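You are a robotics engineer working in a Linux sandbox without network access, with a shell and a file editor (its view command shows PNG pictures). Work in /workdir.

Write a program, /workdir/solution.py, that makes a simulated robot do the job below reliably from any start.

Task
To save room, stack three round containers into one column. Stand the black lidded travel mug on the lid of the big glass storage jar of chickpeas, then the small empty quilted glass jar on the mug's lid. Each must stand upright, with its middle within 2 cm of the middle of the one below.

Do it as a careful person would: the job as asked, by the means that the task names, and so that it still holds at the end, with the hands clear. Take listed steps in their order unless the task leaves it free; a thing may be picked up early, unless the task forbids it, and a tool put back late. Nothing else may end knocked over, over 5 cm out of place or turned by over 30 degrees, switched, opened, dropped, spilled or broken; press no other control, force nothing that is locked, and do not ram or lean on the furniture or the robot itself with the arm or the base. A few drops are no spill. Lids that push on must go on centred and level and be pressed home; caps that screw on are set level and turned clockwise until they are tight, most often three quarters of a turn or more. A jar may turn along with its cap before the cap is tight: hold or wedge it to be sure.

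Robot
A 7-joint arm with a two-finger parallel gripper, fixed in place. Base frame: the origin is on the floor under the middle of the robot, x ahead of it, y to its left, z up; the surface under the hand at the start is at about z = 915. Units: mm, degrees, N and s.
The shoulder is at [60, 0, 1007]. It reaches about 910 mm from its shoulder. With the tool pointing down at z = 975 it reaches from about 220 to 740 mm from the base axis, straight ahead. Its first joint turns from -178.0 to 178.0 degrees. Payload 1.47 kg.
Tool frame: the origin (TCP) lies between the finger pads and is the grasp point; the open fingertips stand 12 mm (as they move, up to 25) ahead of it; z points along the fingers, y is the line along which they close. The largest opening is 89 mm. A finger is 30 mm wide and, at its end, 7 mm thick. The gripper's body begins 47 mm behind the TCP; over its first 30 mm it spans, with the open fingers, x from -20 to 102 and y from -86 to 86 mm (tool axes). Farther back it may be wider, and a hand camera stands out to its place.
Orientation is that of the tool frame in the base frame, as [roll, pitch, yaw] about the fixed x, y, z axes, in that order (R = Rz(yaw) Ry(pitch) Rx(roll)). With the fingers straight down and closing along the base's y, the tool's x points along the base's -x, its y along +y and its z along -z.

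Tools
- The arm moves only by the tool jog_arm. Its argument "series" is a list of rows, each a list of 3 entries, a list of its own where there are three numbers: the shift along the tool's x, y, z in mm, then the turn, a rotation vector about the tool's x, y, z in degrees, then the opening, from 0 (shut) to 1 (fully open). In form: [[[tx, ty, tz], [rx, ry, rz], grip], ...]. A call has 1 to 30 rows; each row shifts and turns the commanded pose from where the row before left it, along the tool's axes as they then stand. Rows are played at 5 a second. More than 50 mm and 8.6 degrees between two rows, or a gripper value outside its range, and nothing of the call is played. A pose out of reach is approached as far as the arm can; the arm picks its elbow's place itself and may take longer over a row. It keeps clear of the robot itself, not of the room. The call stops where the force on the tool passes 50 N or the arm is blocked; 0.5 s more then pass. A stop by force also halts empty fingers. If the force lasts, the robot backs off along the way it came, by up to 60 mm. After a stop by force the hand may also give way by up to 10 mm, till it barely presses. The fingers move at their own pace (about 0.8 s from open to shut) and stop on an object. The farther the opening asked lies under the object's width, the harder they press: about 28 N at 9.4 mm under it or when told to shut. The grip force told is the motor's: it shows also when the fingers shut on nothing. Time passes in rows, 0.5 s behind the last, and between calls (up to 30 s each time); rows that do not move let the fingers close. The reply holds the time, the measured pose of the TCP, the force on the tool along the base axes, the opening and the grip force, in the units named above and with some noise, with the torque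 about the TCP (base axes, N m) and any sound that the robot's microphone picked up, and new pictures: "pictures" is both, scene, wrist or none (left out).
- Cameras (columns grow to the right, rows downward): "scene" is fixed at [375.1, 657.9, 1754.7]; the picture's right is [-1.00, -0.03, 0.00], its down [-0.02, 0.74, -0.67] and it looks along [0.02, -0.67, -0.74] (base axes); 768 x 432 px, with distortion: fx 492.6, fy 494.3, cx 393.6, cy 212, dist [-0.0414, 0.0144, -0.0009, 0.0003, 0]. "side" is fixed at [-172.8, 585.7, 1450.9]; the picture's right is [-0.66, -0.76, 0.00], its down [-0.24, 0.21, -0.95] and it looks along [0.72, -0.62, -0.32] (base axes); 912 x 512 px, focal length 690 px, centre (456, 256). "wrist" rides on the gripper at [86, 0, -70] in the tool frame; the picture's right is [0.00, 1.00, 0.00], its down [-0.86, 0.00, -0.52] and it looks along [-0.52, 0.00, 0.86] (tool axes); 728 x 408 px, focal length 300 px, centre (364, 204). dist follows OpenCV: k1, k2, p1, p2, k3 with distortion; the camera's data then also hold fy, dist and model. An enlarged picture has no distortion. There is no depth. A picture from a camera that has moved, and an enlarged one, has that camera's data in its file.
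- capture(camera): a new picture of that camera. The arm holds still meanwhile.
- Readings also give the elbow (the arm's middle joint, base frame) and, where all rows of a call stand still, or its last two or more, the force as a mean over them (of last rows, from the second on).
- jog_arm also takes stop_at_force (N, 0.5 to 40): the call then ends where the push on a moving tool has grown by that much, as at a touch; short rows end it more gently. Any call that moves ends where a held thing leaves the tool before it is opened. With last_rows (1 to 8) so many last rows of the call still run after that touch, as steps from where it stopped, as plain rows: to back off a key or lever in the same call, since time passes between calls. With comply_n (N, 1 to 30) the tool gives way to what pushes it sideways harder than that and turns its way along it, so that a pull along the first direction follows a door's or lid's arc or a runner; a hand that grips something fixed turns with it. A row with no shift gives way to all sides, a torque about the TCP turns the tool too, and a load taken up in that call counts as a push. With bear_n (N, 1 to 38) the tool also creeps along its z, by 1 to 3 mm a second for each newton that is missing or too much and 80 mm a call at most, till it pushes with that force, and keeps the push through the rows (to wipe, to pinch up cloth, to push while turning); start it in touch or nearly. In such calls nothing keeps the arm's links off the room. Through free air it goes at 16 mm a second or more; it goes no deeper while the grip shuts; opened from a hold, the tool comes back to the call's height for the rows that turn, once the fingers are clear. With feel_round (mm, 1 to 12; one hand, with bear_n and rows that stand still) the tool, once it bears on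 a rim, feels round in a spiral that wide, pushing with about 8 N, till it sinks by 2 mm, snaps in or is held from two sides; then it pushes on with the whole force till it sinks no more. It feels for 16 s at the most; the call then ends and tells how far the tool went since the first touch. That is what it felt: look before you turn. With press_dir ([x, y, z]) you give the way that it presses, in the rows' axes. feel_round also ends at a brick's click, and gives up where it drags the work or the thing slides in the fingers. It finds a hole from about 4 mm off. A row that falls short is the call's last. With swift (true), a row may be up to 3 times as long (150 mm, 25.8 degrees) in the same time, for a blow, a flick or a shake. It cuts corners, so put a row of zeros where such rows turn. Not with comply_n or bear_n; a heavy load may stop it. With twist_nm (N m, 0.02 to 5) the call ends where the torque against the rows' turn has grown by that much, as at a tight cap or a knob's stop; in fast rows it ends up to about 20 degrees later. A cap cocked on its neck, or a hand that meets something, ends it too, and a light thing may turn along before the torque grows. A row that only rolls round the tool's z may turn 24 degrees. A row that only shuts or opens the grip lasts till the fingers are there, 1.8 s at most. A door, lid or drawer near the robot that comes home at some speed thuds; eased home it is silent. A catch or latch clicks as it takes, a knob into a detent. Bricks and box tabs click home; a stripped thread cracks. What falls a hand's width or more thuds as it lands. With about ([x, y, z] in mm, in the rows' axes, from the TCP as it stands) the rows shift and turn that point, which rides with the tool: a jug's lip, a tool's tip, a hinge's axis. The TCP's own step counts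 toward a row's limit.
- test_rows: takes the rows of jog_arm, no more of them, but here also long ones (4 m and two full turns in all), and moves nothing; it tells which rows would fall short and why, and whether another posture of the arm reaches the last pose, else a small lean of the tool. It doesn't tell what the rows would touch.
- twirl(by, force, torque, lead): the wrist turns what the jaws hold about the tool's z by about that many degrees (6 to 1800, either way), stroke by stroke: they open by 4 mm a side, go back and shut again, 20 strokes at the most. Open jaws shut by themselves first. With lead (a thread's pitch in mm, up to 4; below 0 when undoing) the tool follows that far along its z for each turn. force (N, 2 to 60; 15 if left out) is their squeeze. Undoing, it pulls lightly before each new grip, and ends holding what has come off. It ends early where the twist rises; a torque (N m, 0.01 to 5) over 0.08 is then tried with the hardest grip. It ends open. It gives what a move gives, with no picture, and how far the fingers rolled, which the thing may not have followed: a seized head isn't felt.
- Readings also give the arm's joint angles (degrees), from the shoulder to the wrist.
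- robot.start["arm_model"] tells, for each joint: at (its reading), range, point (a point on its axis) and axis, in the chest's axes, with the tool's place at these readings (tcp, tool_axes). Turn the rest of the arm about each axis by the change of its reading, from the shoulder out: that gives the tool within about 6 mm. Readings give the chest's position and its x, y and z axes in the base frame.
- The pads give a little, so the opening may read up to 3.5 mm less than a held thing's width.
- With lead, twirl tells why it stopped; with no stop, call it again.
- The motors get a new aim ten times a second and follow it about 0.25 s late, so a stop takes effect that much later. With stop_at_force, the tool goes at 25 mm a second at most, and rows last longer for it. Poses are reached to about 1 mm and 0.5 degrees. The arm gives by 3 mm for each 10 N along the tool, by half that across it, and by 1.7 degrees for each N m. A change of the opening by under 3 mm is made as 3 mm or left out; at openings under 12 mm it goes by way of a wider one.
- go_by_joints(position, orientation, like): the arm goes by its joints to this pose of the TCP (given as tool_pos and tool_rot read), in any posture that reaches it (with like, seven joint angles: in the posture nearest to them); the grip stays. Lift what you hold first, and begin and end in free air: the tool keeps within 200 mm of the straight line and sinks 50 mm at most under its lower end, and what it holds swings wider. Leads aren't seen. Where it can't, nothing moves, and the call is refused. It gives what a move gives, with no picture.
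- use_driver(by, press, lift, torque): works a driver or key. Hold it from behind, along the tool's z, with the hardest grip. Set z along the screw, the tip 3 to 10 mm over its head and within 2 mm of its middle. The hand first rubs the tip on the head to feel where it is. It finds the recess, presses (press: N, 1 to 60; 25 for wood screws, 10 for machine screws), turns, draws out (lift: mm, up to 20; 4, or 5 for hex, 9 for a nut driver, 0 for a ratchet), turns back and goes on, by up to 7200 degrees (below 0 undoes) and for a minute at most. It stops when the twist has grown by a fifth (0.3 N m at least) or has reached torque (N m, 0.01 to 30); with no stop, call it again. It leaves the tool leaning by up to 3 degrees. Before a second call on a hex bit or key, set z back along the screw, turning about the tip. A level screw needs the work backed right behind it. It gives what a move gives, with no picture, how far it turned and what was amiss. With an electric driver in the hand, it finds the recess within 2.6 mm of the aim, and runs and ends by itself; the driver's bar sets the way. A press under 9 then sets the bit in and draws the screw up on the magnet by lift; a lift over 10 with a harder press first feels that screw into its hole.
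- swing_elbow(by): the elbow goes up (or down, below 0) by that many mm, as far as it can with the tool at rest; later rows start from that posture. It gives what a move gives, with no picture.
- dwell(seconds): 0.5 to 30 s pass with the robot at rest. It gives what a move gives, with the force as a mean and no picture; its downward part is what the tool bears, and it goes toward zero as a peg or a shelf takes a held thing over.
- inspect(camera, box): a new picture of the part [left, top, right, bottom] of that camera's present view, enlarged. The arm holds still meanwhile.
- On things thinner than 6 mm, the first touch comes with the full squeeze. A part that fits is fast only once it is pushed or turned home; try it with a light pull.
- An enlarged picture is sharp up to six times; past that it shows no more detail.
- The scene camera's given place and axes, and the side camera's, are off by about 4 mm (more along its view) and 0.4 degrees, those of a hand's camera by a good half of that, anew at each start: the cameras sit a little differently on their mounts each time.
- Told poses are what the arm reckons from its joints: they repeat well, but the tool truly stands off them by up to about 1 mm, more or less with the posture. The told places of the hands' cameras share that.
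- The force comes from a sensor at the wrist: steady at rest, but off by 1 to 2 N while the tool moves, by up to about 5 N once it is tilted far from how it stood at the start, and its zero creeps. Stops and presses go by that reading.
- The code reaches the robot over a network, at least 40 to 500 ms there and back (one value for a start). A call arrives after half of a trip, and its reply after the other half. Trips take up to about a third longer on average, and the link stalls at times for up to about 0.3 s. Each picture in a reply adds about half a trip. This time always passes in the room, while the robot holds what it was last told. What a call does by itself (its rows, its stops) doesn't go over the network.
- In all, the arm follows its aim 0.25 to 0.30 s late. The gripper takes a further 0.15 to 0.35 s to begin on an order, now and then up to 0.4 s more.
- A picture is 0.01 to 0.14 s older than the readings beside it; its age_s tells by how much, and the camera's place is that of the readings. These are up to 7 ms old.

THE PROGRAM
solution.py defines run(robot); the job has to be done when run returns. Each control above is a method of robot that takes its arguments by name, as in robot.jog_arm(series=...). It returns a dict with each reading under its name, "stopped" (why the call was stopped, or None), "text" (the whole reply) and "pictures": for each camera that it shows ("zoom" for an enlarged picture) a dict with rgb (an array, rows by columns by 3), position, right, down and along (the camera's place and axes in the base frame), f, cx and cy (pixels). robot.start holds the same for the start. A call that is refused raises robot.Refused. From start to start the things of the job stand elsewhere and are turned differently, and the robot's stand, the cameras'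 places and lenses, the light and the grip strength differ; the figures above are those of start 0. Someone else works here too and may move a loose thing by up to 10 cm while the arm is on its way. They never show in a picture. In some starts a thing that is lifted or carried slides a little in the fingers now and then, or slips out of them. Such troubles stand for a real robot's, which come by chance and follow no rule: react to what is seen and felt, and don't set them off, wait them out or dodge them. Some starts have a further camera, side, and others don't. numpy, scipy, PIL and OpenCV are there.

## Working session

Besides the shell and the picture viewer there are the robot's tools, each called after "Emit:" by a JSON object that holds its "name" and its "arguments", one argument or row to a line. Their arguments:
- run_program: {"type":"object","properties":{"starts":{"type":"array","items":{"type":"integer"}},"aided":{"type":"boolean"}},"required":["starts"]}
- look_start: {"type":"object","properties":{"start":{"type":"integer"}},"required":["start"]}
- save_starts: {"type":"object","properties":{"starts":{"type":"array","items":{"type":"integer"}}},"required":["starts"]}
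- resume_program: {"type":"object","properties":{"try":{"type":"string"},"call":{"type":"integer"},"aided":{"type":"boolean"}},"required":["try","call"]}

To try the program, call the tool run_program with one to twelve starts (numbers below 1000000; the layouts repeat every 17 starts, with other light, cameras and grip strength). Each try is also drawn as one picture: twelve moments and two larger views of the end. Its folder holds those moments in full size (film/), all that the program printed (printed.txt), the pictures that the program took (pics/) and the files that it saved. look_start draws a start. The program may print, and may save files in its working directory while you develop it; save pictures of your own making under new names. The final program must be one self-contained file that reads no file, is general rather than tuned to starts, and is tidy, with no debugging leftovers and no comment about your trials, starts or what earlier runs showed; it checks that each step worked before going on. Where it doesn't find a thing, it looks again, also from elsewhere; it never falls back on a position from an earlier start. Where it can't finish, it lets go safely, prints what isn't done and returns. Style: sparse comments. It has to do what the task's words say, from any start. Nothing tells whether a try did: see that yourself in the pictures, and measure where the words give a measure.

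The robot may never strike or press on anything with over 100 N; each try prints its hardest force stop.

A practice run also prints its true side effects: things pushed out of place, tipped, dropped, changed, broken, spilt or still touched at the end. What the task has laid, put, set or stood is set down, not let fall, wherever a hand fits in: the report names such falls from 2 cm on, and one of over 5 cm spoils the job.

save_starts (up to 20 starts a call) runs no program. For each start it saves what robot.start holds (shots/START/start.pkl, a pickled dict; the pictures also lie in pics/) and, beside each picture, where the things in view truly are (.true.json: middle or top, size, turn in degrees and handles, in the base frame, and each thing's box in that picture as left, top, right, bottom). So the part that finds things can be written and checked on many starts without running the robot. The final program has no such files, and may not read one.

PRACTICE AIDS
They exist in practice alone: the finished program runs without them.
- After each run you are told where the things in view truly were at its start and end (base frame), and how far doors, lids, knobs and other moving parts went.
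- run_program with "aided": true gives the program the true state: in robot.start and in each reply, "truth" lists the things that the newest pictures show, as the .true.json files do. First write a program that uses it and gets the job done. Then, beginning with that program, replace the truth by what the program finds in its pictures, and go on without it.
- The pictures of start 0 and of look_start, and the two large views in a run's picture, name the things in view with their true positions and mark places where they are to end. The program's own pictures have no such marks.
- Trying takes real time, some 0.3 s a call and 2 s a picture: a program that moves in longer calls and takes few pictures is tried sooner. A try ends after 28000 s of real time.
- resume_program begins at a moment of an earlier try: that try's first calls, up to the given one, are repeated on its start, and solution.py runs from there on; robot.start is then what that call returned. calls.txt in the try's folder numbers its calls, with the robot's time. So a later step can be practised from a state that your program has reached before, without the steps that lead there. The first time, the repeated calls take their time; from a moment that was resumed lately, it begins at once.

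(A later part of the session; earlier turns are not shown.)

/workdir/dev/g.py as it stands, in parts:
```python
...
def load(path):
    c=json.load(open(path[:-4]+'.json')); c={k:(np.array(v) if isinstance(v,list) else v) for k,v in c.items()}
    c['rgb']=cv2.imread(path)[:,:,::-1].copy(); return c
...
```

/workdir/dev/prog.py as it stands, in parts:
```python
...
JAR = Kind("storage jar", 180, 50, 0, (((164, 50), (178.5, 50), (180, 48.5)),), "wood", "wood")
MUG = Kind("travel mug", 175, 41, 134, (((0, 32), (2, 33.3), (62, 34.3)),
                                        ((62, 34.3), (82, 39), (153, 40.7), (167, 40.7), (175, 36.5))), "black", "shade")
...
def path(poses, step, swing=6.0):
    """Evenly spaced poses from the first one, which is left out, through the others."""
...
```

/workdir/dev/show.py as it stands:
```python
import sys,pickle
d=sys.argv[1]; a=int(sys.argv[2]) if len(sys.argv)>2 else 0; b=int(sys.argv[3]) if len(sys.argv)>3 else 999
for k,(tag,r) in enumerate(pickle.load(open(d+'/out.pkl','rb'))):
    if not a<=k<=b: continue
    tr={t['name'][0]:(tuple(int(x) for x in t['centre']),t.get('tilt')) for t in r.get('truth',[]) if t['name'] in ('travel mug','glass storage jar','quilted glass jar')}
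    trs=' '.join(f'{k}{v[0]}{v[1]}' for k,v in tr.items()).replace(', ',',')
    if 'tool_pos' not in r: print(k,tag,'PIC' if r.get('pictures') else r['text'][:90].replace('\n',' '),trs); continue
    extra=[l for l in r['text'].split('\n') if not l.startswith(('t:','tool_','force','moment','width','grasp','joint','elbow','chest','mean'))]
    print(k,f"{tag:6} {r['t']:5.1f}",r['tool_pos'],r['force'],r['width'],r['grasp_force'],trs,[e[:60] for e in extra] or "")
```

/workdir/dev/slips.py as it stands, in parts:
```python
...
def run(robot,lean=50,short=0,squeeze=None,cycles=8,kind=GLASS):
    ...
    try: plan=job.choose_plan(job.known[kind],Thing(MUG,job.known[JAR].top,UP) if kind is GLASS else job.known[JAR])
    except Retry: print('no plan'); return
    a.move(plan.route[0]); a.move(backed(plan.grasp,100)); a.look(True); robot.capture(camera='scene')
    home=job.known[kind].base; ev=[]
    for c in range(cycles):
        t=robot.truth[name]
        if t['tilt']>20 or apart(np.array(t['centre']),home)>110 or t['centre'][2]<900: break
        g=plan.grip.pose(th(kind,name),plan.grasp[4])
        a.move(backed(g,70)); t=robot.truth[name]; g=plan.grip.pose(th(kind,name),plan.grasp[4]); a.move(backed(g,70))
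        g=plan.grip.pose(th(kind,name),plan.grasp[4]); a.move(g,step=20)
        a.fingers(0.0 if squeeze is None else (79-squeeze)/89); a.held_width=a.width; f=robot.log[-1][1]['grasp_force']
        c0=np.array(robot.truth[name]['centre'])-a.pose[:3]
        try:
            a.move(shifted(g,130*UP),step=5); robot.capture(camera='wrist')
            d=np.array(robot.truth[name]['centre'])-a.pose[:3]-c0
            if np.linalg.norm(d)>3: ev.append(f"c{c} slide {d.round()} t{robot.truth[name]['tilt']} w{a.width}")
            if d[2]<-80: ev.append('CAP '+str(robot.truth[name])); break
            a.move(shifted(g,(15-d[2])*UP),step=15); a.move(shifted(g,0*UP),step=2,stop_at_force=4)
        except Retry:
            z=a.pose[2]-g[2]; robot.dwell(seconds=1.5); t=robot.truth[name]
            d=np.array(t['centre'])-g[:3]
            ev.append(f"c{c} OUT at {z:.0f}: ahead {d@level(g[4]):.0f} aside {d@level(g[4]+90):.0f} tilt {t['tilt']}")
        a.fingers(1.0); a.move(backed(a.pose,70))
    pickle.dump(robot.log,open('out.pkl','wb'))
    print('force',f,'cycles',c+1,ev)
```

```bash
cd /workdir/dev; python show.py ../runs/015_start25 6 | cut -c1-260; python - <<'E'
import pickle
log=pickle.load(open('/workdir/runs/015_start25/out.pkl','rb'))
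for k,(t,r) in enumerate(log):
    if k>9: print(k,[(x['name'],x['centre'],x['tilt']) for x in r.get('truth',[]) if x['name'] in ('lid','travel mug')], r['text'][-150:].replace('\n','|') if r.get('stopped') else '')
E
ls ../runs/015_start25 ../runs/015_start25/film
```

```text
6 choose_plan/reaches every row is in reach t(474,105,991)0 g(481,-10,997)0 q(590,-217,964)0
7 jog_arm  14.2 [390.4, 164.9, 1329.3] [0.2, -1.5, -0.5] 88.9 0.1 t(474,105,991)0 g(481,-10,997)0 q(590,-217,964)0 
8 jog_arm  16.8 [388.9, 164.3, 1049.7] [0.4, -1.6, 0.0] 88.9 0.1 t(474,105,991)0 g(481,-10,997)0 q(590,-217,964)0 
9 capture PIC t(474,105,991)0 g(481,-10,997)0 q(590,-217,964)0
10 capture PIC t(474,105,991)0 g(481,-10,997)0 q(590,-217,964)0
11 jog_arm  18.2 [414.4, 147.4, 1048.4] [0.1, -1.7, -0.2] 88.9 0.0 t(474,105,991)0 g(481,-10,997)0 q(590,-217,964)0 
12 jog_arm  19.0 [415.3, 147.8, 1049.5] [0.0, -1.8, 0.1] 88.9 0.1 t(474,105,991)0 g(481,-10,997)0 q(590,-217,964)0 
13 jog_arm  20.4 [471.4, 106.8, 1049.2] [0.3, -1.6, -0.1] 88.9 0.1 t(474,105,991)0 g(481,-10,997)0 q(590,-217,964)0 
14 fingers  22.8 [470.9, 106.4, 1049.4] [-0.2, -1.7, 0.2] 79.3 27.2 t(474,105,992)0 g(481,-10,997)0 q(590,-217,964)0 
15 jog_arm  28.6 [471.0, 106.7, 1179.5] [0.1, -2.0, -0.6] 67.1 25.7 t(573,44,954)86 g(481,-10,997)0 q(590,-217,964)0 ['heard: pop']
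16 dwell   30.6 [471.0, 106.6, 1179.1] [0.1, -1.6, -0.6] 67.1 25.9 t(573,44,954)86 g(481,-10,997)0 q(590,-217,964)0 
17 fingers  32.2 [471.0, 106.6, 1179.1] [0.1, -1.5, -0.4] 88.9 0.1 t(573,44,954)86 g(481,-10,997)0 q(590,-217,964)0 ['heard: thud, thud']
18 jog_arm  33.5 [413.9, 147.4, 1178.9] [0.2, -1.8, 0.1] 88.9 0.1 t(573,44,954)86 g(481,-10,997)0 q(590,-217,964)0 
10 [('travel mug', [474.0, 105.0, 991.0], 0), ('lid', [474.0, 105.0, 1075.0], 0), ('lid', [481.0, -10.0, 1082.0], 0)] 
11 [('travel mug', [474.0, 105.0, 991.0], 0), ('lid', [474.0, 105.0, 1075.0], 0), ('lid', [481.0, -10.0, 1082.0], 0)] 
12 [('travel mug', [474.0, 105.0, 991.0], 0), ('lid', [474.0, 105.0, 1075.0], 0), ('lid', [481.0, -10.0, 1082.0], 0)] 
13 [('travel mug', [474.0, 105.0, 991.0], 0), ('lid', [474.0, 105.0, 1075.0], 0), ('lid', [481.0, -10.0, 1082.0], 0)] 
14 [('travel mug', [474.0, 105.0, 992.0], 0), ('lid', [474.0, 105.0, 1075.0], 0), ('lid', [481.0, -10.0, 1082.0], 0)] 
15 [('travel mug', [573.0, 44.0, 954.0], 86), ('lid', [473.0, 106.0, 1201.0], 0), ('lid', [481.0, -10.0, 1082.0], 0)] 
16 [('travel mug', [573.0, 44.0, 954.0], 86), ('lid', [473.0, 106.0, 1200.0], 0), ('lid', [481.0, -10.0, 1082.0], 0)] 
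17 [('travel mug', [573.0, 44.0, 954.0], 86), ('lid', [481.0, -10.0, 1082.0], 0)] 
18 [('travel mug', [573.0, 44.0, 954.0], 86), ('lid', [481.0, -10.0, 1082.0], 0)] 
../runs/015_start25:
calls.txt
film
film.png
out.pkl
pics
printed.txt
solution.py

../runs/015_start25/film:
00_0s.png
01_7s.png
02_7s.png
03_14s.png
04_14s.png
05_17s.png
06_17s.png
07_23s.png
08_23s.png
09_29s.png
10_29s.png
11_34s.png
```

View /workdir/runs/015_start25/film.png

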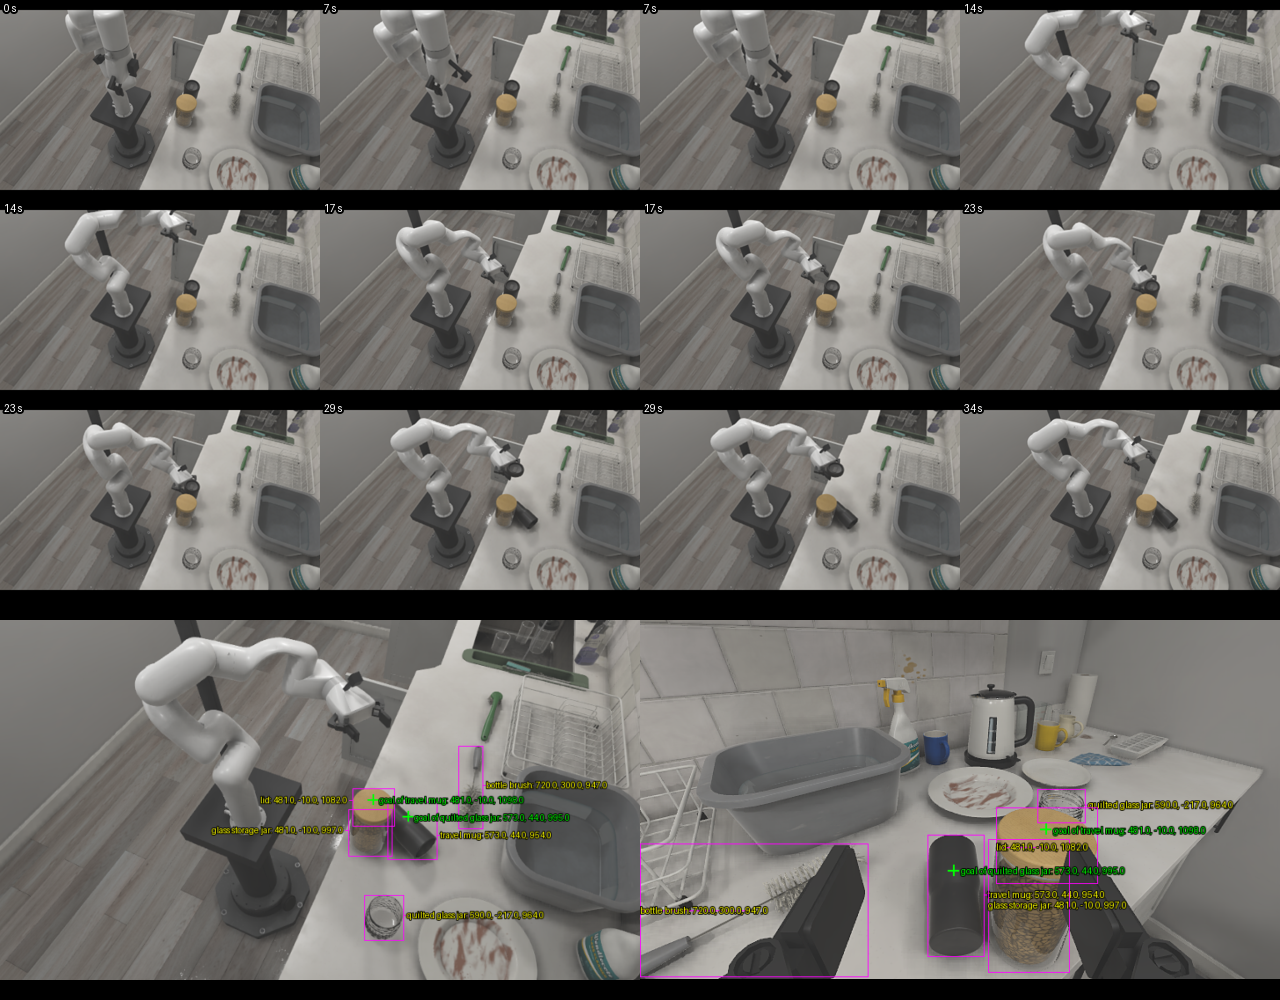

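```bash
cd /workdir/dev; sed -i 's/175, 41, 134,/175, 41, 136,/' prog.py; sed -i "s/a.move(shifted(g,130\*UP),step=5); robot.capture(camera='wrist')/a.move(shifted(g,130*UP),step=5); (kind is GLASS or c<1) and robot.capture(camera='wrist')/; s/a.move(backed(g,70)); t=robot.truth\[name\]; g=plan.grip.pose(th(kind,name),plan.grasp\[4\]); a.move(backed(g,70))/a.move(backed(g,70))/; s/a.move(shifted(g,(15-d\[2\])\*UP),step=15); a.move(shifted(g,0\*UP),step=2,stop_at_force=4)/a.move(shifted(g,(1-d[2])*UP),step=15)/; s/if np.linalg.norm(d)>3:/if np.linalg.norm(d)>2.4:/; s/f=robot.log\[-1\]\[1\]\['grasp_force'\]/f=robot.log[-1][1]['grasp_force']; ws.append(a.width)/; s/ev=\[\]/ev=[]; ws=[]/; s/'cycles',c+1,ev/'cycles',c+1,'width',min(ws),max(ws),ev/" slips.py; sed -n 15,45p slips.py
cat > ../solution.py <<'E'
import sys
sys.path.insert(0,'/workdir/dev')
import slips,prog
def run(robot): slips.run(robot,0,1,kind=prog.MUG,cycles=16)
E
```

```text
    home=job.known[kind].base; ev=[]; ws=[]
    for c in range(cycles):
        t=robot.truth[name]
        if t['tilt']>20 or apart(np.array(t['centre']),home)>110 or t['centre'][2]<900: break
        g=plan.grip.pose(th(kind,name),plan.grasp[4])
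        a.move(backed(g,70))
        g=plan.grip.pose(th(kind,name),plan.grasp[4]); a.move(g,step=20)
        a.fingers(0.0 if squeeze is None else (79-squeeze)/89); a.held_width=a.width; f=robot.log[-1][1]['grasp_force']; ws.append(a.width)
        c0=np.array(robot.truth[name]['centre'])-a.pose[:3]
        try:
            a.move(shifted(g,130*UP),step=5); (kind is GLASS or c<1) and robot.capture(camera='wrist')
            d=np.array(robot.truth[name]['centre'])-a.pose[:3]-c0
            if np.linalg.norm(d)>2.4: ev.append(f"c{c} slide {d.round()} t{robot.truth[name]['tilt']} w{a.width}")
            if d[2]<-80: ev.append('CAP '+str(robot.truth[name])); break
            a.move(shifted(g,(1-d[2])*UP),step=15)
        except Retry:
            z=a.pose[2]-g[2]; robot.dwell(seconds=1.5); t=robot.truth[name]
            d=np.array(t['centre'])-g[:3]
            ev.append(f"c{c} OUT at {z:.0f}: ahead {d@level(g[4]):.0f} aside {d@level(g[4]+90):.0f} tilt {t['tilt']}")
        a.fingers(1.0); a.move(backed(a.pose,70))
    pickle.dump(robot.log,open('out.pkl','wb'))
    print('force',f,'cycles',c+1,'width',min(ws),max(ws),ev)
```

Emit:
{"name": "run_program", "arguments": {
  "starts": [66,25,3,16,47,30,62,64,115,76],
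  "aided": true
}}

```text
start 66: the program ran to its end; ended at 262 s after 122 calls; force stops 0; side effects: travel mug/cap was pushed out of place; travel mug/cap came off; picture: runs/016_start66/film.png
truly, at the start (base frame, mm): travel mug middle [499.0, 372.0, 991.0], turned -7.0 degrees; glass storage jar middle [435.0, 37.0, 997.0], turned -160.0 degrees; quilted glass jar middle [413.0, -117.0, 964.0], turned -26.0 degrees; lid middle [435.0, 37.0, 1082.0], turned -160.0 degrees; lid middle [499.0, 372.0, 1075.0], turned -7.0 degrees
truly, at the end (base frame, mm): travel mug middle [457.0, 348.0, 991.0], turned -92.0 degrees; glass storage jar middle [435.0, 37.0, 997.0], turned -160.0 degrees; quilted glass jar middle [413.0, -117.0, 964.0], turned -26.0 degrees; lid middle [457.0, 349.0, 1088.0], turned -156.0 degrees; lid middle [435.0, 37.0, 1082.0], turned -160.0 degrees; bottle brush middle [670.0, 250.0, 947.0], turned -87.0 degrees; dish brush middle [680.0, 580.0, 935.0], turned 88.0 degrees
truly, parts that move: top drawer slides from 0 (shut) to 575 (open) mm: 0 at the start, 0 to 0 on the way, 0 at the end
force 22.3 cycles 16 width 77.7 79.2 ['c2 slide [-0. -1. -2.] t0 w78.8', 'c3 slide [-1. -0. -4.] t0 w78.8', 'c4 OUT at 76: ahead -1 aside 1 tilt 0', 'c8 OUT at 130: ahead 1 aside -2 tilt 0', 'c11 slide [ -2.  -0. -21.] t1 w77.2', 'c15 slide [  0.  -0. -13.] t0 w77.2']

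start 25: the program ran to its end; ended at 90 s after 43 calls; force stops 0; side effects: travel mug tipped; travel mug was dropped, not set down; picture: runs/016_start25/film.png
truly, at the start (base frame, mm): travel mug middle [474.0, 105.0, 991.0], turned 2.0 degrees; glass storage jar middle [481.0, -10.0, 997.0], turned -6.0 degrees; quilted glass jar middle [590.0, -217.0, 964.0], turned 167.0 degrees; lid middle [481.0, -10.0, 1082.0], turned -6.0 degrees; lid middle [474.0, 105.0, 1075.0], turned 2.0 degrees
truly, at the end (base frame, mm): travel mug middle [328.0, 62.0, 39.0], turned -26.0 degrees; glass storage jar middle [481.0, -10.0, 997.0], turned -6.0 degrees; quilted glass jar middle [590.0, -217.0, 964.0], turned 167.0 degrees; lid middle [481.0, -10.0, 1082.0], turned -6.0 degrees
force 17.1 cycles 5 width 0.0 78.8 ['c1 slide [ 0.  0. -3.] t0 w78.8', 'c2 slide [-4.  3. -3.] t0 w77.2', 'c3 slide [ 1. -1. -4.] t0 w78.8', 'c4 slide [  -0.   -0. -130.] t86 w0.0', "CAP {'name': 'travel mug', 'centre': [328.0, 62.0, 39.0], 'size': [80.0, 78.0, 153.0], 'yaw': -26.0, 'tilt': 86, 'foot_top_z': [-19.0, 96.0]}"]

start 3: the program ran to its end; ended at 181 s after 74 calls; force stops 0; side effects: travel mug/cap is still touched; picture: runs/016_start3/film.png
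truly, at the start (base frame, mm): travel mug middle [559.0, 124.0, 991.0], turned -19.0 degrees; glass storage jar middle [528.0, -43.0, 997.0], turned -8.0 degrees; quilted glass jar middle [472.0, -397.0, 964.0], turned -117.0 degrees; lid middle [528.0, -43.0, 1082.0], turned -8.0 degrees; lid middle [559.0, 124.0, 1075.0], turned -19.0 degrees
truly, at the end (base frame, mm): travel mug middle [422.0, 170.0, 992.0], turned -109.0 degrees; glass storage jar middle [528.0, -43.0, 997.0], turned -8.0 degrees; quilted glass jar middle [472.0, -397.0, 964.0], turned -117.0 degrees; lid middle [422.0, 171.0, 1076.0], turned -109.0 degrees; lid middle [528.0, -43.0, 1082.0], turned -8.0 degrees; bottle brush middle [720.0, 250.0, 947.0], turned -87.0 degrees
force 22.5 cycles 10 width 77.2 79.3 ['c1 slide [ 0. -1. -3.] t0 w78.5', 'c6 slide [-0. -1. -3.] t0 w78.8', 'c7 slide [ 0.  0. -3.] t0 w78.8']

start 16: the program ran to its end; ended at 291 s after 122 calls; force stops 0; side effects: travel mug/cap was pushed out of place; travel mug/cap came off; picture: runs/016_start16/film.png
truly, at the start (base frame, mm): travel mug middle [500.0, 307.0, 991.0], turned 109.0 degrees; glass storage jar middle [431.0, -40.0, 997.0], turned -159.0 degrees; quilted glass jar middle [431.0, -316.0, 964.0], turned 63.0 degrees; lid middle [500.0, 307.0, 1075.0], turned 109.0 degrees; lid middle [431.0, -40.0, 1082.0], turned -159.0 degrees
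truly, at the end (base frame, mm): travel mug middle [471.0, 297.0, 991.0], turned 46.0 degrees; glass storage jar middle [431.0, -40.0, 997.0], turned -159.0 degrees; quilted glass jar middle [431.0, -316.0, 964.0], turned 63.0 degrees; lid middle [466.0, 294.0, 1083.0], turned 9.0 degrees; bottle brush middle [620.0, 250.0, 947.0], turned -87.0 degrees; lid middle [431.0, -40.0, 1082.0], turned -159.0 degrees; top drawer middle [621.0, 470.0, 790.0], slid to 0.0 (shut 0.0, open 575.0); dish brush middle [630.0, 580.0, 935.0], turned 88.0 degrees
truly, parts that move: top drawer slides from 0 (shut) to 575 (open) mm: 0 at the start, 0 to 0 on the way, 0 at the end
force 27.5 cycles 16 width 77.2 79.2 ['c8 OUT at 56: ahead 0 aside -1 tilt 0', 'c11 slide [  1.  -0. -21.] t0 w77.5']

start 47: the program ran to its end; ended at 81 s after 39 calls; force stops 0; side effects: travel mug tipped; travel mug was dropped, not set down; picture: runs/016_start47/film.png
truly, at the start (base frame, mm): travel mug middle [424.0, 248.0, 991.0], turned 24.0 degrees; glass storage jar middle [651.0, -41.0, 997.0], turned 12.0 degrees; quilted glass jar middle [413.0, -51.0, 964.0], turned 151.0 degrees; lid middle [651.0, -41.0, 1082.0], turned 12.0 degrees; lid middle [424.0, 248.0, 1075.0], turned 24.0 degrees
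truly, at the end (base frame, mm): travel mug middle [275.0, 248.0, 94.0], turned -55.0 degrees; glass storage jar middle [651.0, -41.0, 997.0], turned 12.0 degrees; quilted glass jar middle [413.0, -51.0, 964.0], turned 151.0 degrees; bottle brush middle [670.0, 250.0, 947.0], turned -87.0 degrees
truly, parts that move: top drawer slides from 0 (shut) to 575 (open) mm: 0 at the start, 0 to 0 on the way, 0 at the end
force 26.9 cycles 5 width 78.0 79.2 ['c1 slide [-0.  0. -3.] t0 w79.2', 'c2 slide [-5.  2. -4.] t0 w77.2']

start 30: the program ran to its end; ended at 92 s after 42 calls; force stops 0; side effects: travel mug/cap was pushed out of place; travel mug/cap came off; travel mug/cap is still touched; picture: runs/016_start30/film.png
truly, at the start (base frame, mm): travel mug middle [424.0, 248.0, 991.0], turned 24.0 degrees; glass storage jar middle [651.0, -41.0, 997.0], turned 12.0 degrees; quilted glass jar middle [413.0, -51.0, 964.0], turned 151.0 degrees; lid middle [424.0, 248.0, 1075.0], turned 24.0 degrees; lid middle [651.0, -41.0, 1082.0], turned 12.0 degrees
truly, at the end (base frame, mm): travel mug middle [384.0, 248.0, 991.0], turned -19.0 degrees; glass storage jar middle [651.0, -41.0, 997.0], turned 12.0 degrees; quilted glass jar middle [413.0, -51.0, 964.0], turned 151.0 degrees; lid middle [382.0, 245.0, 1174.0], turned -22.0 degrees; bottle brush middle [670.0, 250.0, 947.0], turned -87.0 degrees; lid middle [651.0, -41.0, 1082.0], turned 12.0 degrees
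force 26.0 cycles 5 width 78.8 79.1 ['c2 slide [-0.  0. -3.] t0 w78.8', 'c3 slide [ 0. -0. -3.] t0 w78.8', 'c4 slide [   1.    3. -130.] t0 w79.1', "CAP {'name': 'travel mug', 'centre': [384.0, 248.0, 991.0], 'size': [80.0, 78.0, 153.0], 'yaw': -19.0, 'tilt': 0, 'foot_top_z': [915.0, 1068.0]}"]

start 62: the program ran to its end; ended at 232 s after 98 calls; force stops 0; side effects: travel mug/cap was pushed out of place; travel mug/cap came off; travel mug/cap is still touched; picture: runs/016_start62/film.png
truly, at the start (base frame, mm): travel mug middle [378.0, 351.0, 991.0], turned -128.0 degrees; glass storage jar middle [474.0, 53.0, 997.0], turned 100.0 degrees; quilted glass jar middle [499.0, -293.0, 964.0], turned 14.0 degrees; lid middle [474.0, 53.0, 1082.0], turned 100.0 degrees; lid middle [378.0, 351.0, 1075.0], turned -128.0 degrees
truly, at the end (base frame, mm): travel mug middle [356.0, 371.0, 991.0], turned -85.0 degrees; glass storage jar middle [474.0, 53.0, 997.0], turned 100.0 degrees; quilted glass jar middle [499.0, -293.0, 964.0], turned 14.0 degrees; lid middle [335.0, 366.0, 1174.0], turned -35.0 degrees; lid middle [474.0, 53.0, 1082.0], turned 100.0 degrees; bottle brush middle [620.0, 250.0, 947.0], turned -87.0 degrees
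truly, parts that move: top drawer slides from 0 (shut) to 575 (open) mm: 0 at the start, 0 to 0 on the way, 0 at the end
force 27.8 cycles 13 width 77.2 78.0 ['c0 slide [ 0. -1. -3.] t1 w77.2', 'c2 slide [ 0. -0. -4.] t0 w77.2', 'c5 slide [  2.   1. -29.] t0 w77.2', 'c10 slide [  2.   0. -24.] t0 w77.2', 'c12 slide [  14.    6. -131.] t0 w79.2', "CAP {'name': 'travel mug', 'centre': [356.0, 371.0, 991.0], 'size': [80.0, 78.0, 153.0], 'yaw': -85.0, 'tilt': 0, 'foot_top_z': [915.0, 1068.0]}"]

start 64: the program ran to its end; ended at 148 s after 64 calls; force stops 0; side effects: travel mug tipped; travel mug/cap was pushed out of place; travel mug/cap came off; travel mug/cap is still touched; travel mug was dropped, not set down; picture: runs/016_start64/film.png
truly, at the start (base frame, mm): travel mug middle [424.0, 248.0, 991.0], turned 24.0 degrees; glass storage jar middle [651.0, -41.0, 997.0], turned 12.0 degrees; quilted glass jar middle [413.0, -51.0, 964.0], turned 151.0 degrees; lid middle [651.0, -41.0, 1082.0], turned 12.0 degrees; lid middle [424.0, 248.0, 1075.0], turned 24.0 degrees
truly, at the end (base frame, mm): travel mug middle [377.0, 430.0, 39.0], turned -40.0 degrees; glass storage jar middle [651.0, -41.0, 997.0], turned 12.0 degrees; quilted glass jar middle [413.0, -51.0, 964.0], turned 151.0 degrees; lid middle [301.0, 282.0, 1172.0], turned 34.0 degrees; bottle brush middle [670.0, 250.0, 947.0], turned -87.0 degrees
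force 28.2 cycles 8 width 77.5 82.0 ['c6 slide [-0.  1. -2.] t0 w77.2', 'c7 slide [   39.   152. -1058.] t86 w82.0', "CAP {'name': 'travel mug', 'centre': [377.0, 430.0, 39.0], 'size': [80.0, 78.0, 153.0], 'yaw': -40.0, 'tilt': 86, 'foot_top_z': [-16.0, 93.0]}"]

start 115: the program ran to its end; ended at 92 s after 38 calls; force stops 0; side effects: travel mug tipped; travel mug/cap on the floor; travel mug/cap was pushed out of place; travel mug/cap came off; picture: runs/016_start115/film.png
truly, at the start (base frame, mm): travel mug middle [424.0, 248.0, 991.0], turned 24.0 degrees; glass storage jar middle [651.0, -41.0, 997.0], turned 12.0 degrees; quilted glass jar middle [413.0, -51.0, 964.0], turned 151.0 degrees; lid middle [424.0, 248.0, 1075.0], turned 24.0 degrees; lid middle [651.0, -41.0, 1082.0], turned 12.0 degrees
truly, at the end (base frame, mm): travel mug middle [293.0, 224.0, 83.0], turned -66.0 degrees; glass storage jar middle [651.0, -41.0, 997.0], turned 12.0 degrees; quilted glass jar middle [413.0, -51.0, 964.0], turned 151.0 degrees; bottle brush middle [670.0, 250.0, 947.0], turned -87.0 degrees
truly, parts that move: top drawer slides from 0 (shut) to 575 (open) mm: 0 at the start, 0 to 0 on the way, 0 at the end
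force 27.2 cycles 5 width 77.9 79.2 ['c2 slide [ 0. -0. -3.] t0 w78.5']

start 76: the program ran to its end; ended at 268 s after 123 calls; force stops 0; side effects: travel mug/cap on the floor; travel mug/cap was pushed out of place; travel mug/cap came off; travel mug/cap was dropped, not set down; picture: runs/016_start76/film.png
truly, at the start (base frame, mm): travel mug middle [474.0, 105.0, 991.0], turned 2.0 degrees; glass storage jar middle [481.0, -10.0, 997.0], turned -6.0 degrees; quilted glass jar middle [590.0, -217.0, 964.0], turned 167.0 degrees; lid middle [481.0, -10.0, 1082.0], turned -6.0 degrees; lid middle [474.0, 105.0, 1075.0], turned 2.0 degrees
truly, at the end (base frame, mm): travel mug middle [467.0, 104.0, 991.0], turned -16.0 degrees; glass storage jar middle [481.0, -10.0, 997.0], turned -6.0 degrees; quilted glass jar middle [590.0, -217.0, 964.0], turned 167.0 degrees; lid middle [481.0, -10.0, 1082.0], turned -6.0 degrees; bottle brush middle [720.0, 300.0, 947.0], turned -87.0 degrees
force 24.3 cycles 16 width 77.2 78.8 ['c8 slide [-0.  1. -4.] t0 w77.2', 'c9 OUT at 130: ahead 5 aside 1 tilt 0', 'c10 OUT at 106: ahead 15 aside 5 tilt 0', 'c11 OUT at 43: ahead 0 aside 1 tilt 0', 'c14 OUT at 45: ahead 2 aside -1 tilt 0']
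```

```bash
cd /workdir/dev; cat > s2.py <<'E'
import sys,pickle,numpy as np
from scipy.spatial.transform import Rotation as R
np.set_printoptions(precision=0,suppress=True)
for k,(t,r) in enumerate(pickle.load(open(sys.argv[1]+'/out.pkl','rb'))):
    if not int(sys.argv[2])<=k<=int(sys.argv[3]) or 'tool_pos' not in r: continue
    A=R.from_euler('xyz',r['tool_rot'],degrees=True).as_matrix(); T=r['truth']
    m=[x for x in T if x['name']=='travel mug']; l=[x for x in T if x['name']=='lid' and x['size'][0]<90]
    f=lambda x: x and f"{(np.array(x[0]['centre'])-r['tool_pos'])@A} z{x[0]['centre'][2]:.0f} t{x[0]['tilt']}"
    print(k,t[:7],f"{r['t']:.0f}",np.array(r['tool_pos']),r['force'],r['width'],f(m),f(l),r.get('heard') or '',(r['stopped'] or '')[:40])
E
python s2.py ../runs/016_start47 12 45; python s2.py ../runs/016_start3 12 48;  python s2.py ../runs/016_start30 26 48
```

```text
12 jog_arm 20 [ 422.  248. 1051.] [0.1, -0.2, -0.1] 88.8 [-60.   0.   2.] z991 t0 [24.  0.  2.] z1075 t0  
13 fingers 22 [ 422.  248. 1051.] [0.1, 0.2, -0.2] 79.2 [-60.  -0.   2.] z991 t0 [24. -0.  2.] z1075 t0  
14 jog_arm 28 [ 423.  248. 1180.] [0.0, 0.1, -3.1] 79.2 [-59.  -0.   2.] z1121 t0 [25. -0.  2.] z1205 t0  
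16 jog_arm 31 [ 422.  248. 1051.] [0.1, 0.1, -2.9] 79.2 [-59.  -0.   2.] z992 t0 [25. -0.  2.] z1076 t0  
17 fingers 32 [ 422.  248. 1051.] [0.2, 0.1, -0.1] 88.8 [-60.  -0.   2.] z991 t0 [24. -0.  2.] z1075 t0  
18 jog_arm 34 [ 354.  268. 1052.] [0.0, 0.2, 0.2] 88.8 [-61.   0.  73.] z991 t0 [23.  0. 73.] z1075 t0  
19 jog_arm 34 [ 356.  266. 1050.] [0.0, 0.0, -0.1] 88.8 [-59.  -1.  70.] z991 t0 [25. -1. 70.] z1075 t0  
20 jog_arm 36 [ 423.  248. 1051.] [0.0, 0.1, -0.1] 88.8 [-60.   0.   1.] z991 t0 [24.  0.  1.] z1075 t0  
21 fingers 38 [ 423.  248. 1051.] [-0.2, -0.1, -0.1] 79.2 [-60.  -0.   1.] z991 t0 [24. -0.  1.] z1075 t0  
22 jog_arm 44 [ 423.  249. 1181.] [0.1, 0.0, -2.8] 79.2 [-63.   0.   1.] z1118 t0 [21. -0.  1.] z1202 t0  
23 jog_arm 47 [ 423.  247. 1055.] [0.0, -0.2, -2.5] 79.2 [-63.  -0.   0.] z992 t0 [21. -0.  1.] z1076 t0  
24 fingers 48 [ 423.  247. 1055.] [0.1, -0.7, 0.4] 88.8 [-63.   4.  -2.] z992 t0 [21.  4. -2.] z1076 t0  
25 jog_arm 50 [ 355.  266. 1055.] [0.5, 0.1, 0.0] 88.8 [-64.   5.  61.] z991 t0 [20.  5. 61.] z1075 t0  
26 jog_arm 50 [ 344.  264. 1051.] [0.4, 0.0, 0.0] 88.8 [-60.   0.  71.] z991 t0 [24.  0. 71.] z1075 t0  
27 jog_arm 52 [ 411.  245. 1050.] [0.1, 0.0, -0.3] 88.8 [-59.  -0.   1.] z991 t0 [25. -0.  1.] z1075 t0  
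28 fingers 54 [ 411.  246. 1051.] [-0.1, 0.6, -0.1] 78.0 [-59.   0.   1.] z992 t0 [24.  0.  1.] z1075 t0  
29 jog_arm 60 [ 412.  246. 1180.] [0.2, 0.1, -3.0] 77.2 [-62.  -0.  -4.] z1118 t0 [21. -0. -4.] z1201 t0  
30 jog_arm 62 [ 410.  246. 1056.] [0.2, 0.2, -2.8] 77.2 [-63.  -0.  -4.] z993 t0 [21. -0. -4.] z1077 t0  
31 fingers 64 [ 410.  246. 1055.] [0.0, 0.1, -1.1] 88.8 [-63.   6.  -6.] z992 t1 [21.  5. -6.] z1076 t1  
32 jog_arm 65 [ 342.  265. 1055.] [0.3, 0.4, -1.8] 88.8 [-63.  13.  33.] z992 t1 [21. 12. 33.] z1076 t1  
33 jog_arm 66 [ 303.  262. 1051.] [0.5, 0.2, -1.7] 88.8 [-60.  17.  42.] z991 t2 [23. 18. 39.] z1074 t2  
34 jog_arm 67 [ 337.  234. 1051.] [0.1, 0.4, -1.0] 88.8 [-61.   5.   7.] z990 t4 [23.  6.  1.] z1074 t4  
35 fingers 69 [ 338.  235. 1051.] [-0.1, -0.3, 0.0] 78.0 [-60.   1.   8.] z991 t4 [24. -0.  3.] z1075 t4  
36 jog_arm 75 [ 338.  235. 1182.] [0.1, 0.2, -3.1] 78.0 [-61.   0.   9.] z1121 t4 [23. -0.  3.] z1205 t4  
37 jog_arm 77 [ 337.  234. 1052.] [0.0, -0.3, -2.3] 78.0 [-61.   1.   8.] z991 t3 [23.  0.  3.] z1075 t3  
38 fingers 79 [ 337.  234. 1052.] [-0.3, -0.5, -0.2] 88.8 [-62.   4.   4.] z990 t6 [21.  5. -6.] z1073 t6  
39 jog_arm 81 [ 270.  253. 1052.] [0.3, 0.1, 0.1] 88.5 [-867.   -1.    5.] z185 t9 []  
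12 jog_arm 24 [ 558.  124. 1051.] [0.8, -1.3, -0.8] 88.9 [-60.   0.   1.] z991 t0 [24.  0.  1.] z1075 t0  
13 fingers 26 [ 558.  124. 1051.] [0.8, -1.0, -0.5] 78.8 [-60.  -0.   1.] z991 t0 [24.  0.  1.] z1075 t0  
14 jog_arm 33 [ 558.  125. 1180.] [1.0, -1.1, -3.1] 78.8 [-59.   0.   2.] z1121 t1 [24.  1.  1.] z1204 t1  
16 jog_arm 36 [ 558.  124. 1053.] [0.9, -1.2, -3.1] 78.8 [-60.   0.   1.] z993 t0 [24.  0.  1.] z1077 t0  
17 fingers 38 [ 558.  124. 1053.] [1.0, -1.2, -0.4] 88.9 [-62.   0.   2.] z991 t0 [22.  0.  2.] z1075 t0  
18 jog_arm 40 [ 495.  154. 1052.] [0.8, -1.4, -0.7] 88.9 [-62.  -1.  72.] z991 t0 [22. -1. 72.] z1075 t0  
19 jog_arm 41 [ 497.  154. 1052.] [0.8, -1.2, -0.3] 88.9 [-61.   1.  70.] z991 t0 [23.  1. 70.] z1075 t0  
20 jog_arm 43 [ 559.  124. 1050.] [1.1, -1.2, -0.3] 88.9 [-59.   0.   1.] z991 t0 [25.  0.  1.] z1075 t0  
21 fingers 45 [ 559.  124. 1050.] [0.8, -0.7, -0.4] 78.8 [-58.   0.   2.] z992 t0 [25.  0.  2.] z1075 t0  
22 jog_arm 51 [ 558.  124. 1180.] [1.1, -1.4, -3.3] 78.5 [-61.   1.   2.] z1119 t0 [21. -0.  2.] z1202 t0  
23 jog_arm 54 [ 560.  122. 1055.] [1.1, -0.9, -3.1] 78.5 [-62.  -0.   1.] z993 t0 [22. -0.  1.] z1077 t0  
24 fingers 56 [ 560.  123. 1055.] [0.9, -1.2, -1.4] 88.9 [-63.   6.  -1.] z992 t1 [21.  5. -1.] z1076 t1  
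25 jog_arm 58 [ 496.  152. 1055.] [0.9, -1.1, -1.8] 88.9 [-63.  14.  34.] z992 t1 [21. 12. 35.] z1076 t1  
26 jog_arm 59 [ 458.  158. 1052.] [1.3, -1.0, -0.4] 88.9 [-61.   3.  68.] z991 t0 [23.  3. 68.] z1075 t0  
27 jog_arm 61 [ 516.  125. 1051.] [1.2, -0.9, -0.6] 88.9 [-60.  -0.   1.] z991 t0 [24. -0.  1.] z1075 t0  
28 fingers 63 [ 516.  125. 1051.] [1.2, -1.3, -0.2] 77.2 [-60.  -0.   1.] z991 t0 [24. -0.  1.] z1075 t0  
29 jog_arm 69 [ 516.  126. 1181.] [1.1, -1.3, -3.3] 77.2 [-62.   0.  -0.] z1119 t0 [22.  1. -1.] z1203 t0  
30 jog_arm 72 [ 516.  124. 1054.] [1.2, -1.3, -3.3] 77.2 [-62.  -0.  -1.] z992 t0 [22. -0. -1.] z1076 t0  
31 fingers 74 [ 516.  124. 1054.] [1.1, -1.6, -1.3] 88.9 [-62.   5.  -3.] z992 t0 [21.  5. -3.] z1075 t0  
32 jog_arm 75 [ 453.  155. 1054.] [0.9, -1.2, -0.6] 88.9 [-63.   9.  49.] z991 t0 [21.  9. 49.] z1075 t0  
33 jog_arm 76 [ 429.  156. 1051.] [1.0, -1.4, -0.6] 88.9 [-60.   0.  71.] z991 t0 [24.  0. 71.] z1075 t0  
34 jog_arm 78 [ 493.  125. 1051.] [1.1, -1.1, -0.4] 88.9 [-60.  -0.   0.] z991 t0 [24. -0.  0.] z1075 t0  
35 fingers 80 [ 492.  126. 1051.] [1.4, -0.9, -0.6] 79.3 [-60.   0.   1.] z991 t0 [24.  0.  1.] z1075 t0  
36 jog_arm 87 [ 492.  126. 1181.] [1.3, -1.3, -3.5] 79.3 [-60.   0.   1.] z1121 t0 [24.  0.  1.] z1205 t0  
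37 jog_arm 89 [ 491.  124. 1051.] [0.9, -1.4, -3.3] 79.3 [-59.  -0.   1.] z992 t0 [25.  0.  1.] z1076 t0  
38 fingers 91 [ 491.  125. 1052.] [1.0, -1.3, -0.4] 88.9 [-61.   0.   1.] z991 t0 [23.  0.  1.] z1075 t0  
39 jog_arm 93 [ 428.  155. 1051.] [0.9, -1.4, -0.5] 88.9 [-60.  -0.  71.] z991 t0 [24.  0. 71.] z1075 t0  
40 jog_arm 94 [ 428.  155. 1052.] [1.1, -1.3, -0.6] 88.9 [-61.   0.  71.] z991 t0 [23.  0. 71.] z1075 t0  
41 jog_arm 96 [ 492.  125. 1051.] [1.0, -1.3, -0.3] 88.9 [-60.   1.   0.] z991 t0 [24.  1.  0.] z1075 t0  
42 fingers 98 [ 492.  125. 1051.] [0.9, -1.3, -0.4] 79.3 [-60.   0.   1.] z991 t0 [24.  0.  1.] z1075 t0  
43 jog_arm 104 [ 492.  124. 1181.] [1.0, -1.3, -3.4] 79.3 [-60.   0.   1.] z1121 t0 [24.  0.  1.] z1205 t0  
44 jog_arm 107 [ 492.  124. 1052.] [0.9, -1.1, -3.0] 79.3 [-60.   0.   0.] z992 t0 [24.  1.  0.] z1076 t0  
45 fingers 109 [ 492.  124. 1052.] [1.1, -0.9, -0.7] 88.9 [-61.  -0.  -0.] z991 t0 [23. -1. -1.] z1075 t0  
46 jog_arm 111 [ 428.  155. 1052.] [1.0, -1.2, -0.2] 88.9 [-61.  -1.  70.] z991 t0 [23. -1. 70.] z1075 t0  
47 jog_arm 112 [ 428.  156. 1051.] [0.9, -1.2, -0.5] 88.9 [-60.   0.  71.] z991 t0 [24.  0. 71.] z1075 t0  
48 jog_arm 114 [ 491.  125. 1051.] [1.1, -1.0, -0.2] 88.9 [-60.  -0.   1.] z991 t0 [24. -0.  1.] z1075 t0  
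26 jog_arm 52 [ 424.  249. 1051.] [-0.7, -0.3, 0.0] 88.9 [-60.   1.   1.] z991 t0 [24.  1.  1.] z1075 t0  
27 fingers 54 [ 424.  248. 1051.] [-0.8, -0.5, 0.2] 79.1 [-59.  -0.   1.] z992 t0 [24. -0.  1.] z1075 t0  
28 jog_arm 60 [ 423.  248. 1181.] [-0.6, 0.0, -2.6] 78.8 [-62.  -0.   0.] z1119 t0 [22. -0. -1.] z1203 t0  
29 jog_arm 62 [ 423.  250. 1055.] [-0.4, 0.1, -2.9] 78.8 [-62.   1.  -0.] z993 t0 [22. -0. -1.] z1077 t0  
30 fingers 64 [ 423.  250. 1055.] [-0.4, 0.0, -1.5] 88.9 [-63.   6.  -4.] z992 t1 [21.  5. -4.] z1076 t1  
31 jog_arm 65 [ 356.  268. 1055.] [-1.0, -0.5, -0.6] 88.9 [-63.  13.  31.] z992 t1 [21. 11. 32.] z1076 t2 pop 
32 jog_arm 66 [ 315.  267. 1051.] [-0.3, 0.2, -0.2] 88.9 [-60.   2.  70.] z991 t0 [24.  2. 69.] z1075 t0 snap 
33 jog_arm 68 [ 381.  246. 1051.] [-0.4, -0.1, -0.2] 88.9 [-60.  -1.   1.] z991 t0 [24. -0.  0.] z1075 t0  
34 fingers 70 [ 380.  246. 1051.] [-0.6, 0.4, -0.1] 79.1 [-59.  -0.   2.] z992 t0 [24. -0.  1.] z1075 t0  
35 jog_arm 76 [ 380.  246. 1181.] [-0.4, -0.2, -3.1] 78.8 [-62.  -0.   2.] z1119 t0 [22. -0.  1.] z1203 t0 pop 
36 jog_arm 78 [ 382.  246. 1055.] [-0.1, -0.3, -3.1] 78.8 [-62.   0.   2.] z993 t0 [22.  0.  1.] z1077 t0  
37 fingers 80 [ 382.  246. 1055.] [-0.6, 0.0, -0.4] 88.5 [-64.   0.   2.] z991 t0 [22.  0.  2.] z1077 t0  
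38 jog_arm 81 [ 314.  265. 1055.] [-0.5, -0.9, 0.2] 88.5 [-64.   0.  72.] z991 t0 [22.  0. 72.] z1077 t0  
39 jog_arm 82 [ 315.  264. 1051.] [-0.5, 0.0, 0.0] 88.5 [-60.  -0.  71.] z991 t0 [26. -0. 71.] z1077 t0  
40 jog_arm 84 [ 383.  246. 1050.] [-0.2, -0.2, 0.0] 88.5 [-59.   0.   1.] z991 t0 [27.  0.  1.] z1077 t0  
41 fingers 86 [ 382.  245. 1051.] [-0.5, -0.3, -0.1] 78.8 [-60.   0.   1.] z991 t0 [26.  0.  1.] z1077 t0  
42 jog_arm 92 [ 382.  245. 1181.] [-0.6, 0.1, -0.6] 79.1 [-190.   -3.    1.] z991 t0 [-7.  0.  0.] z1174 t29  
```

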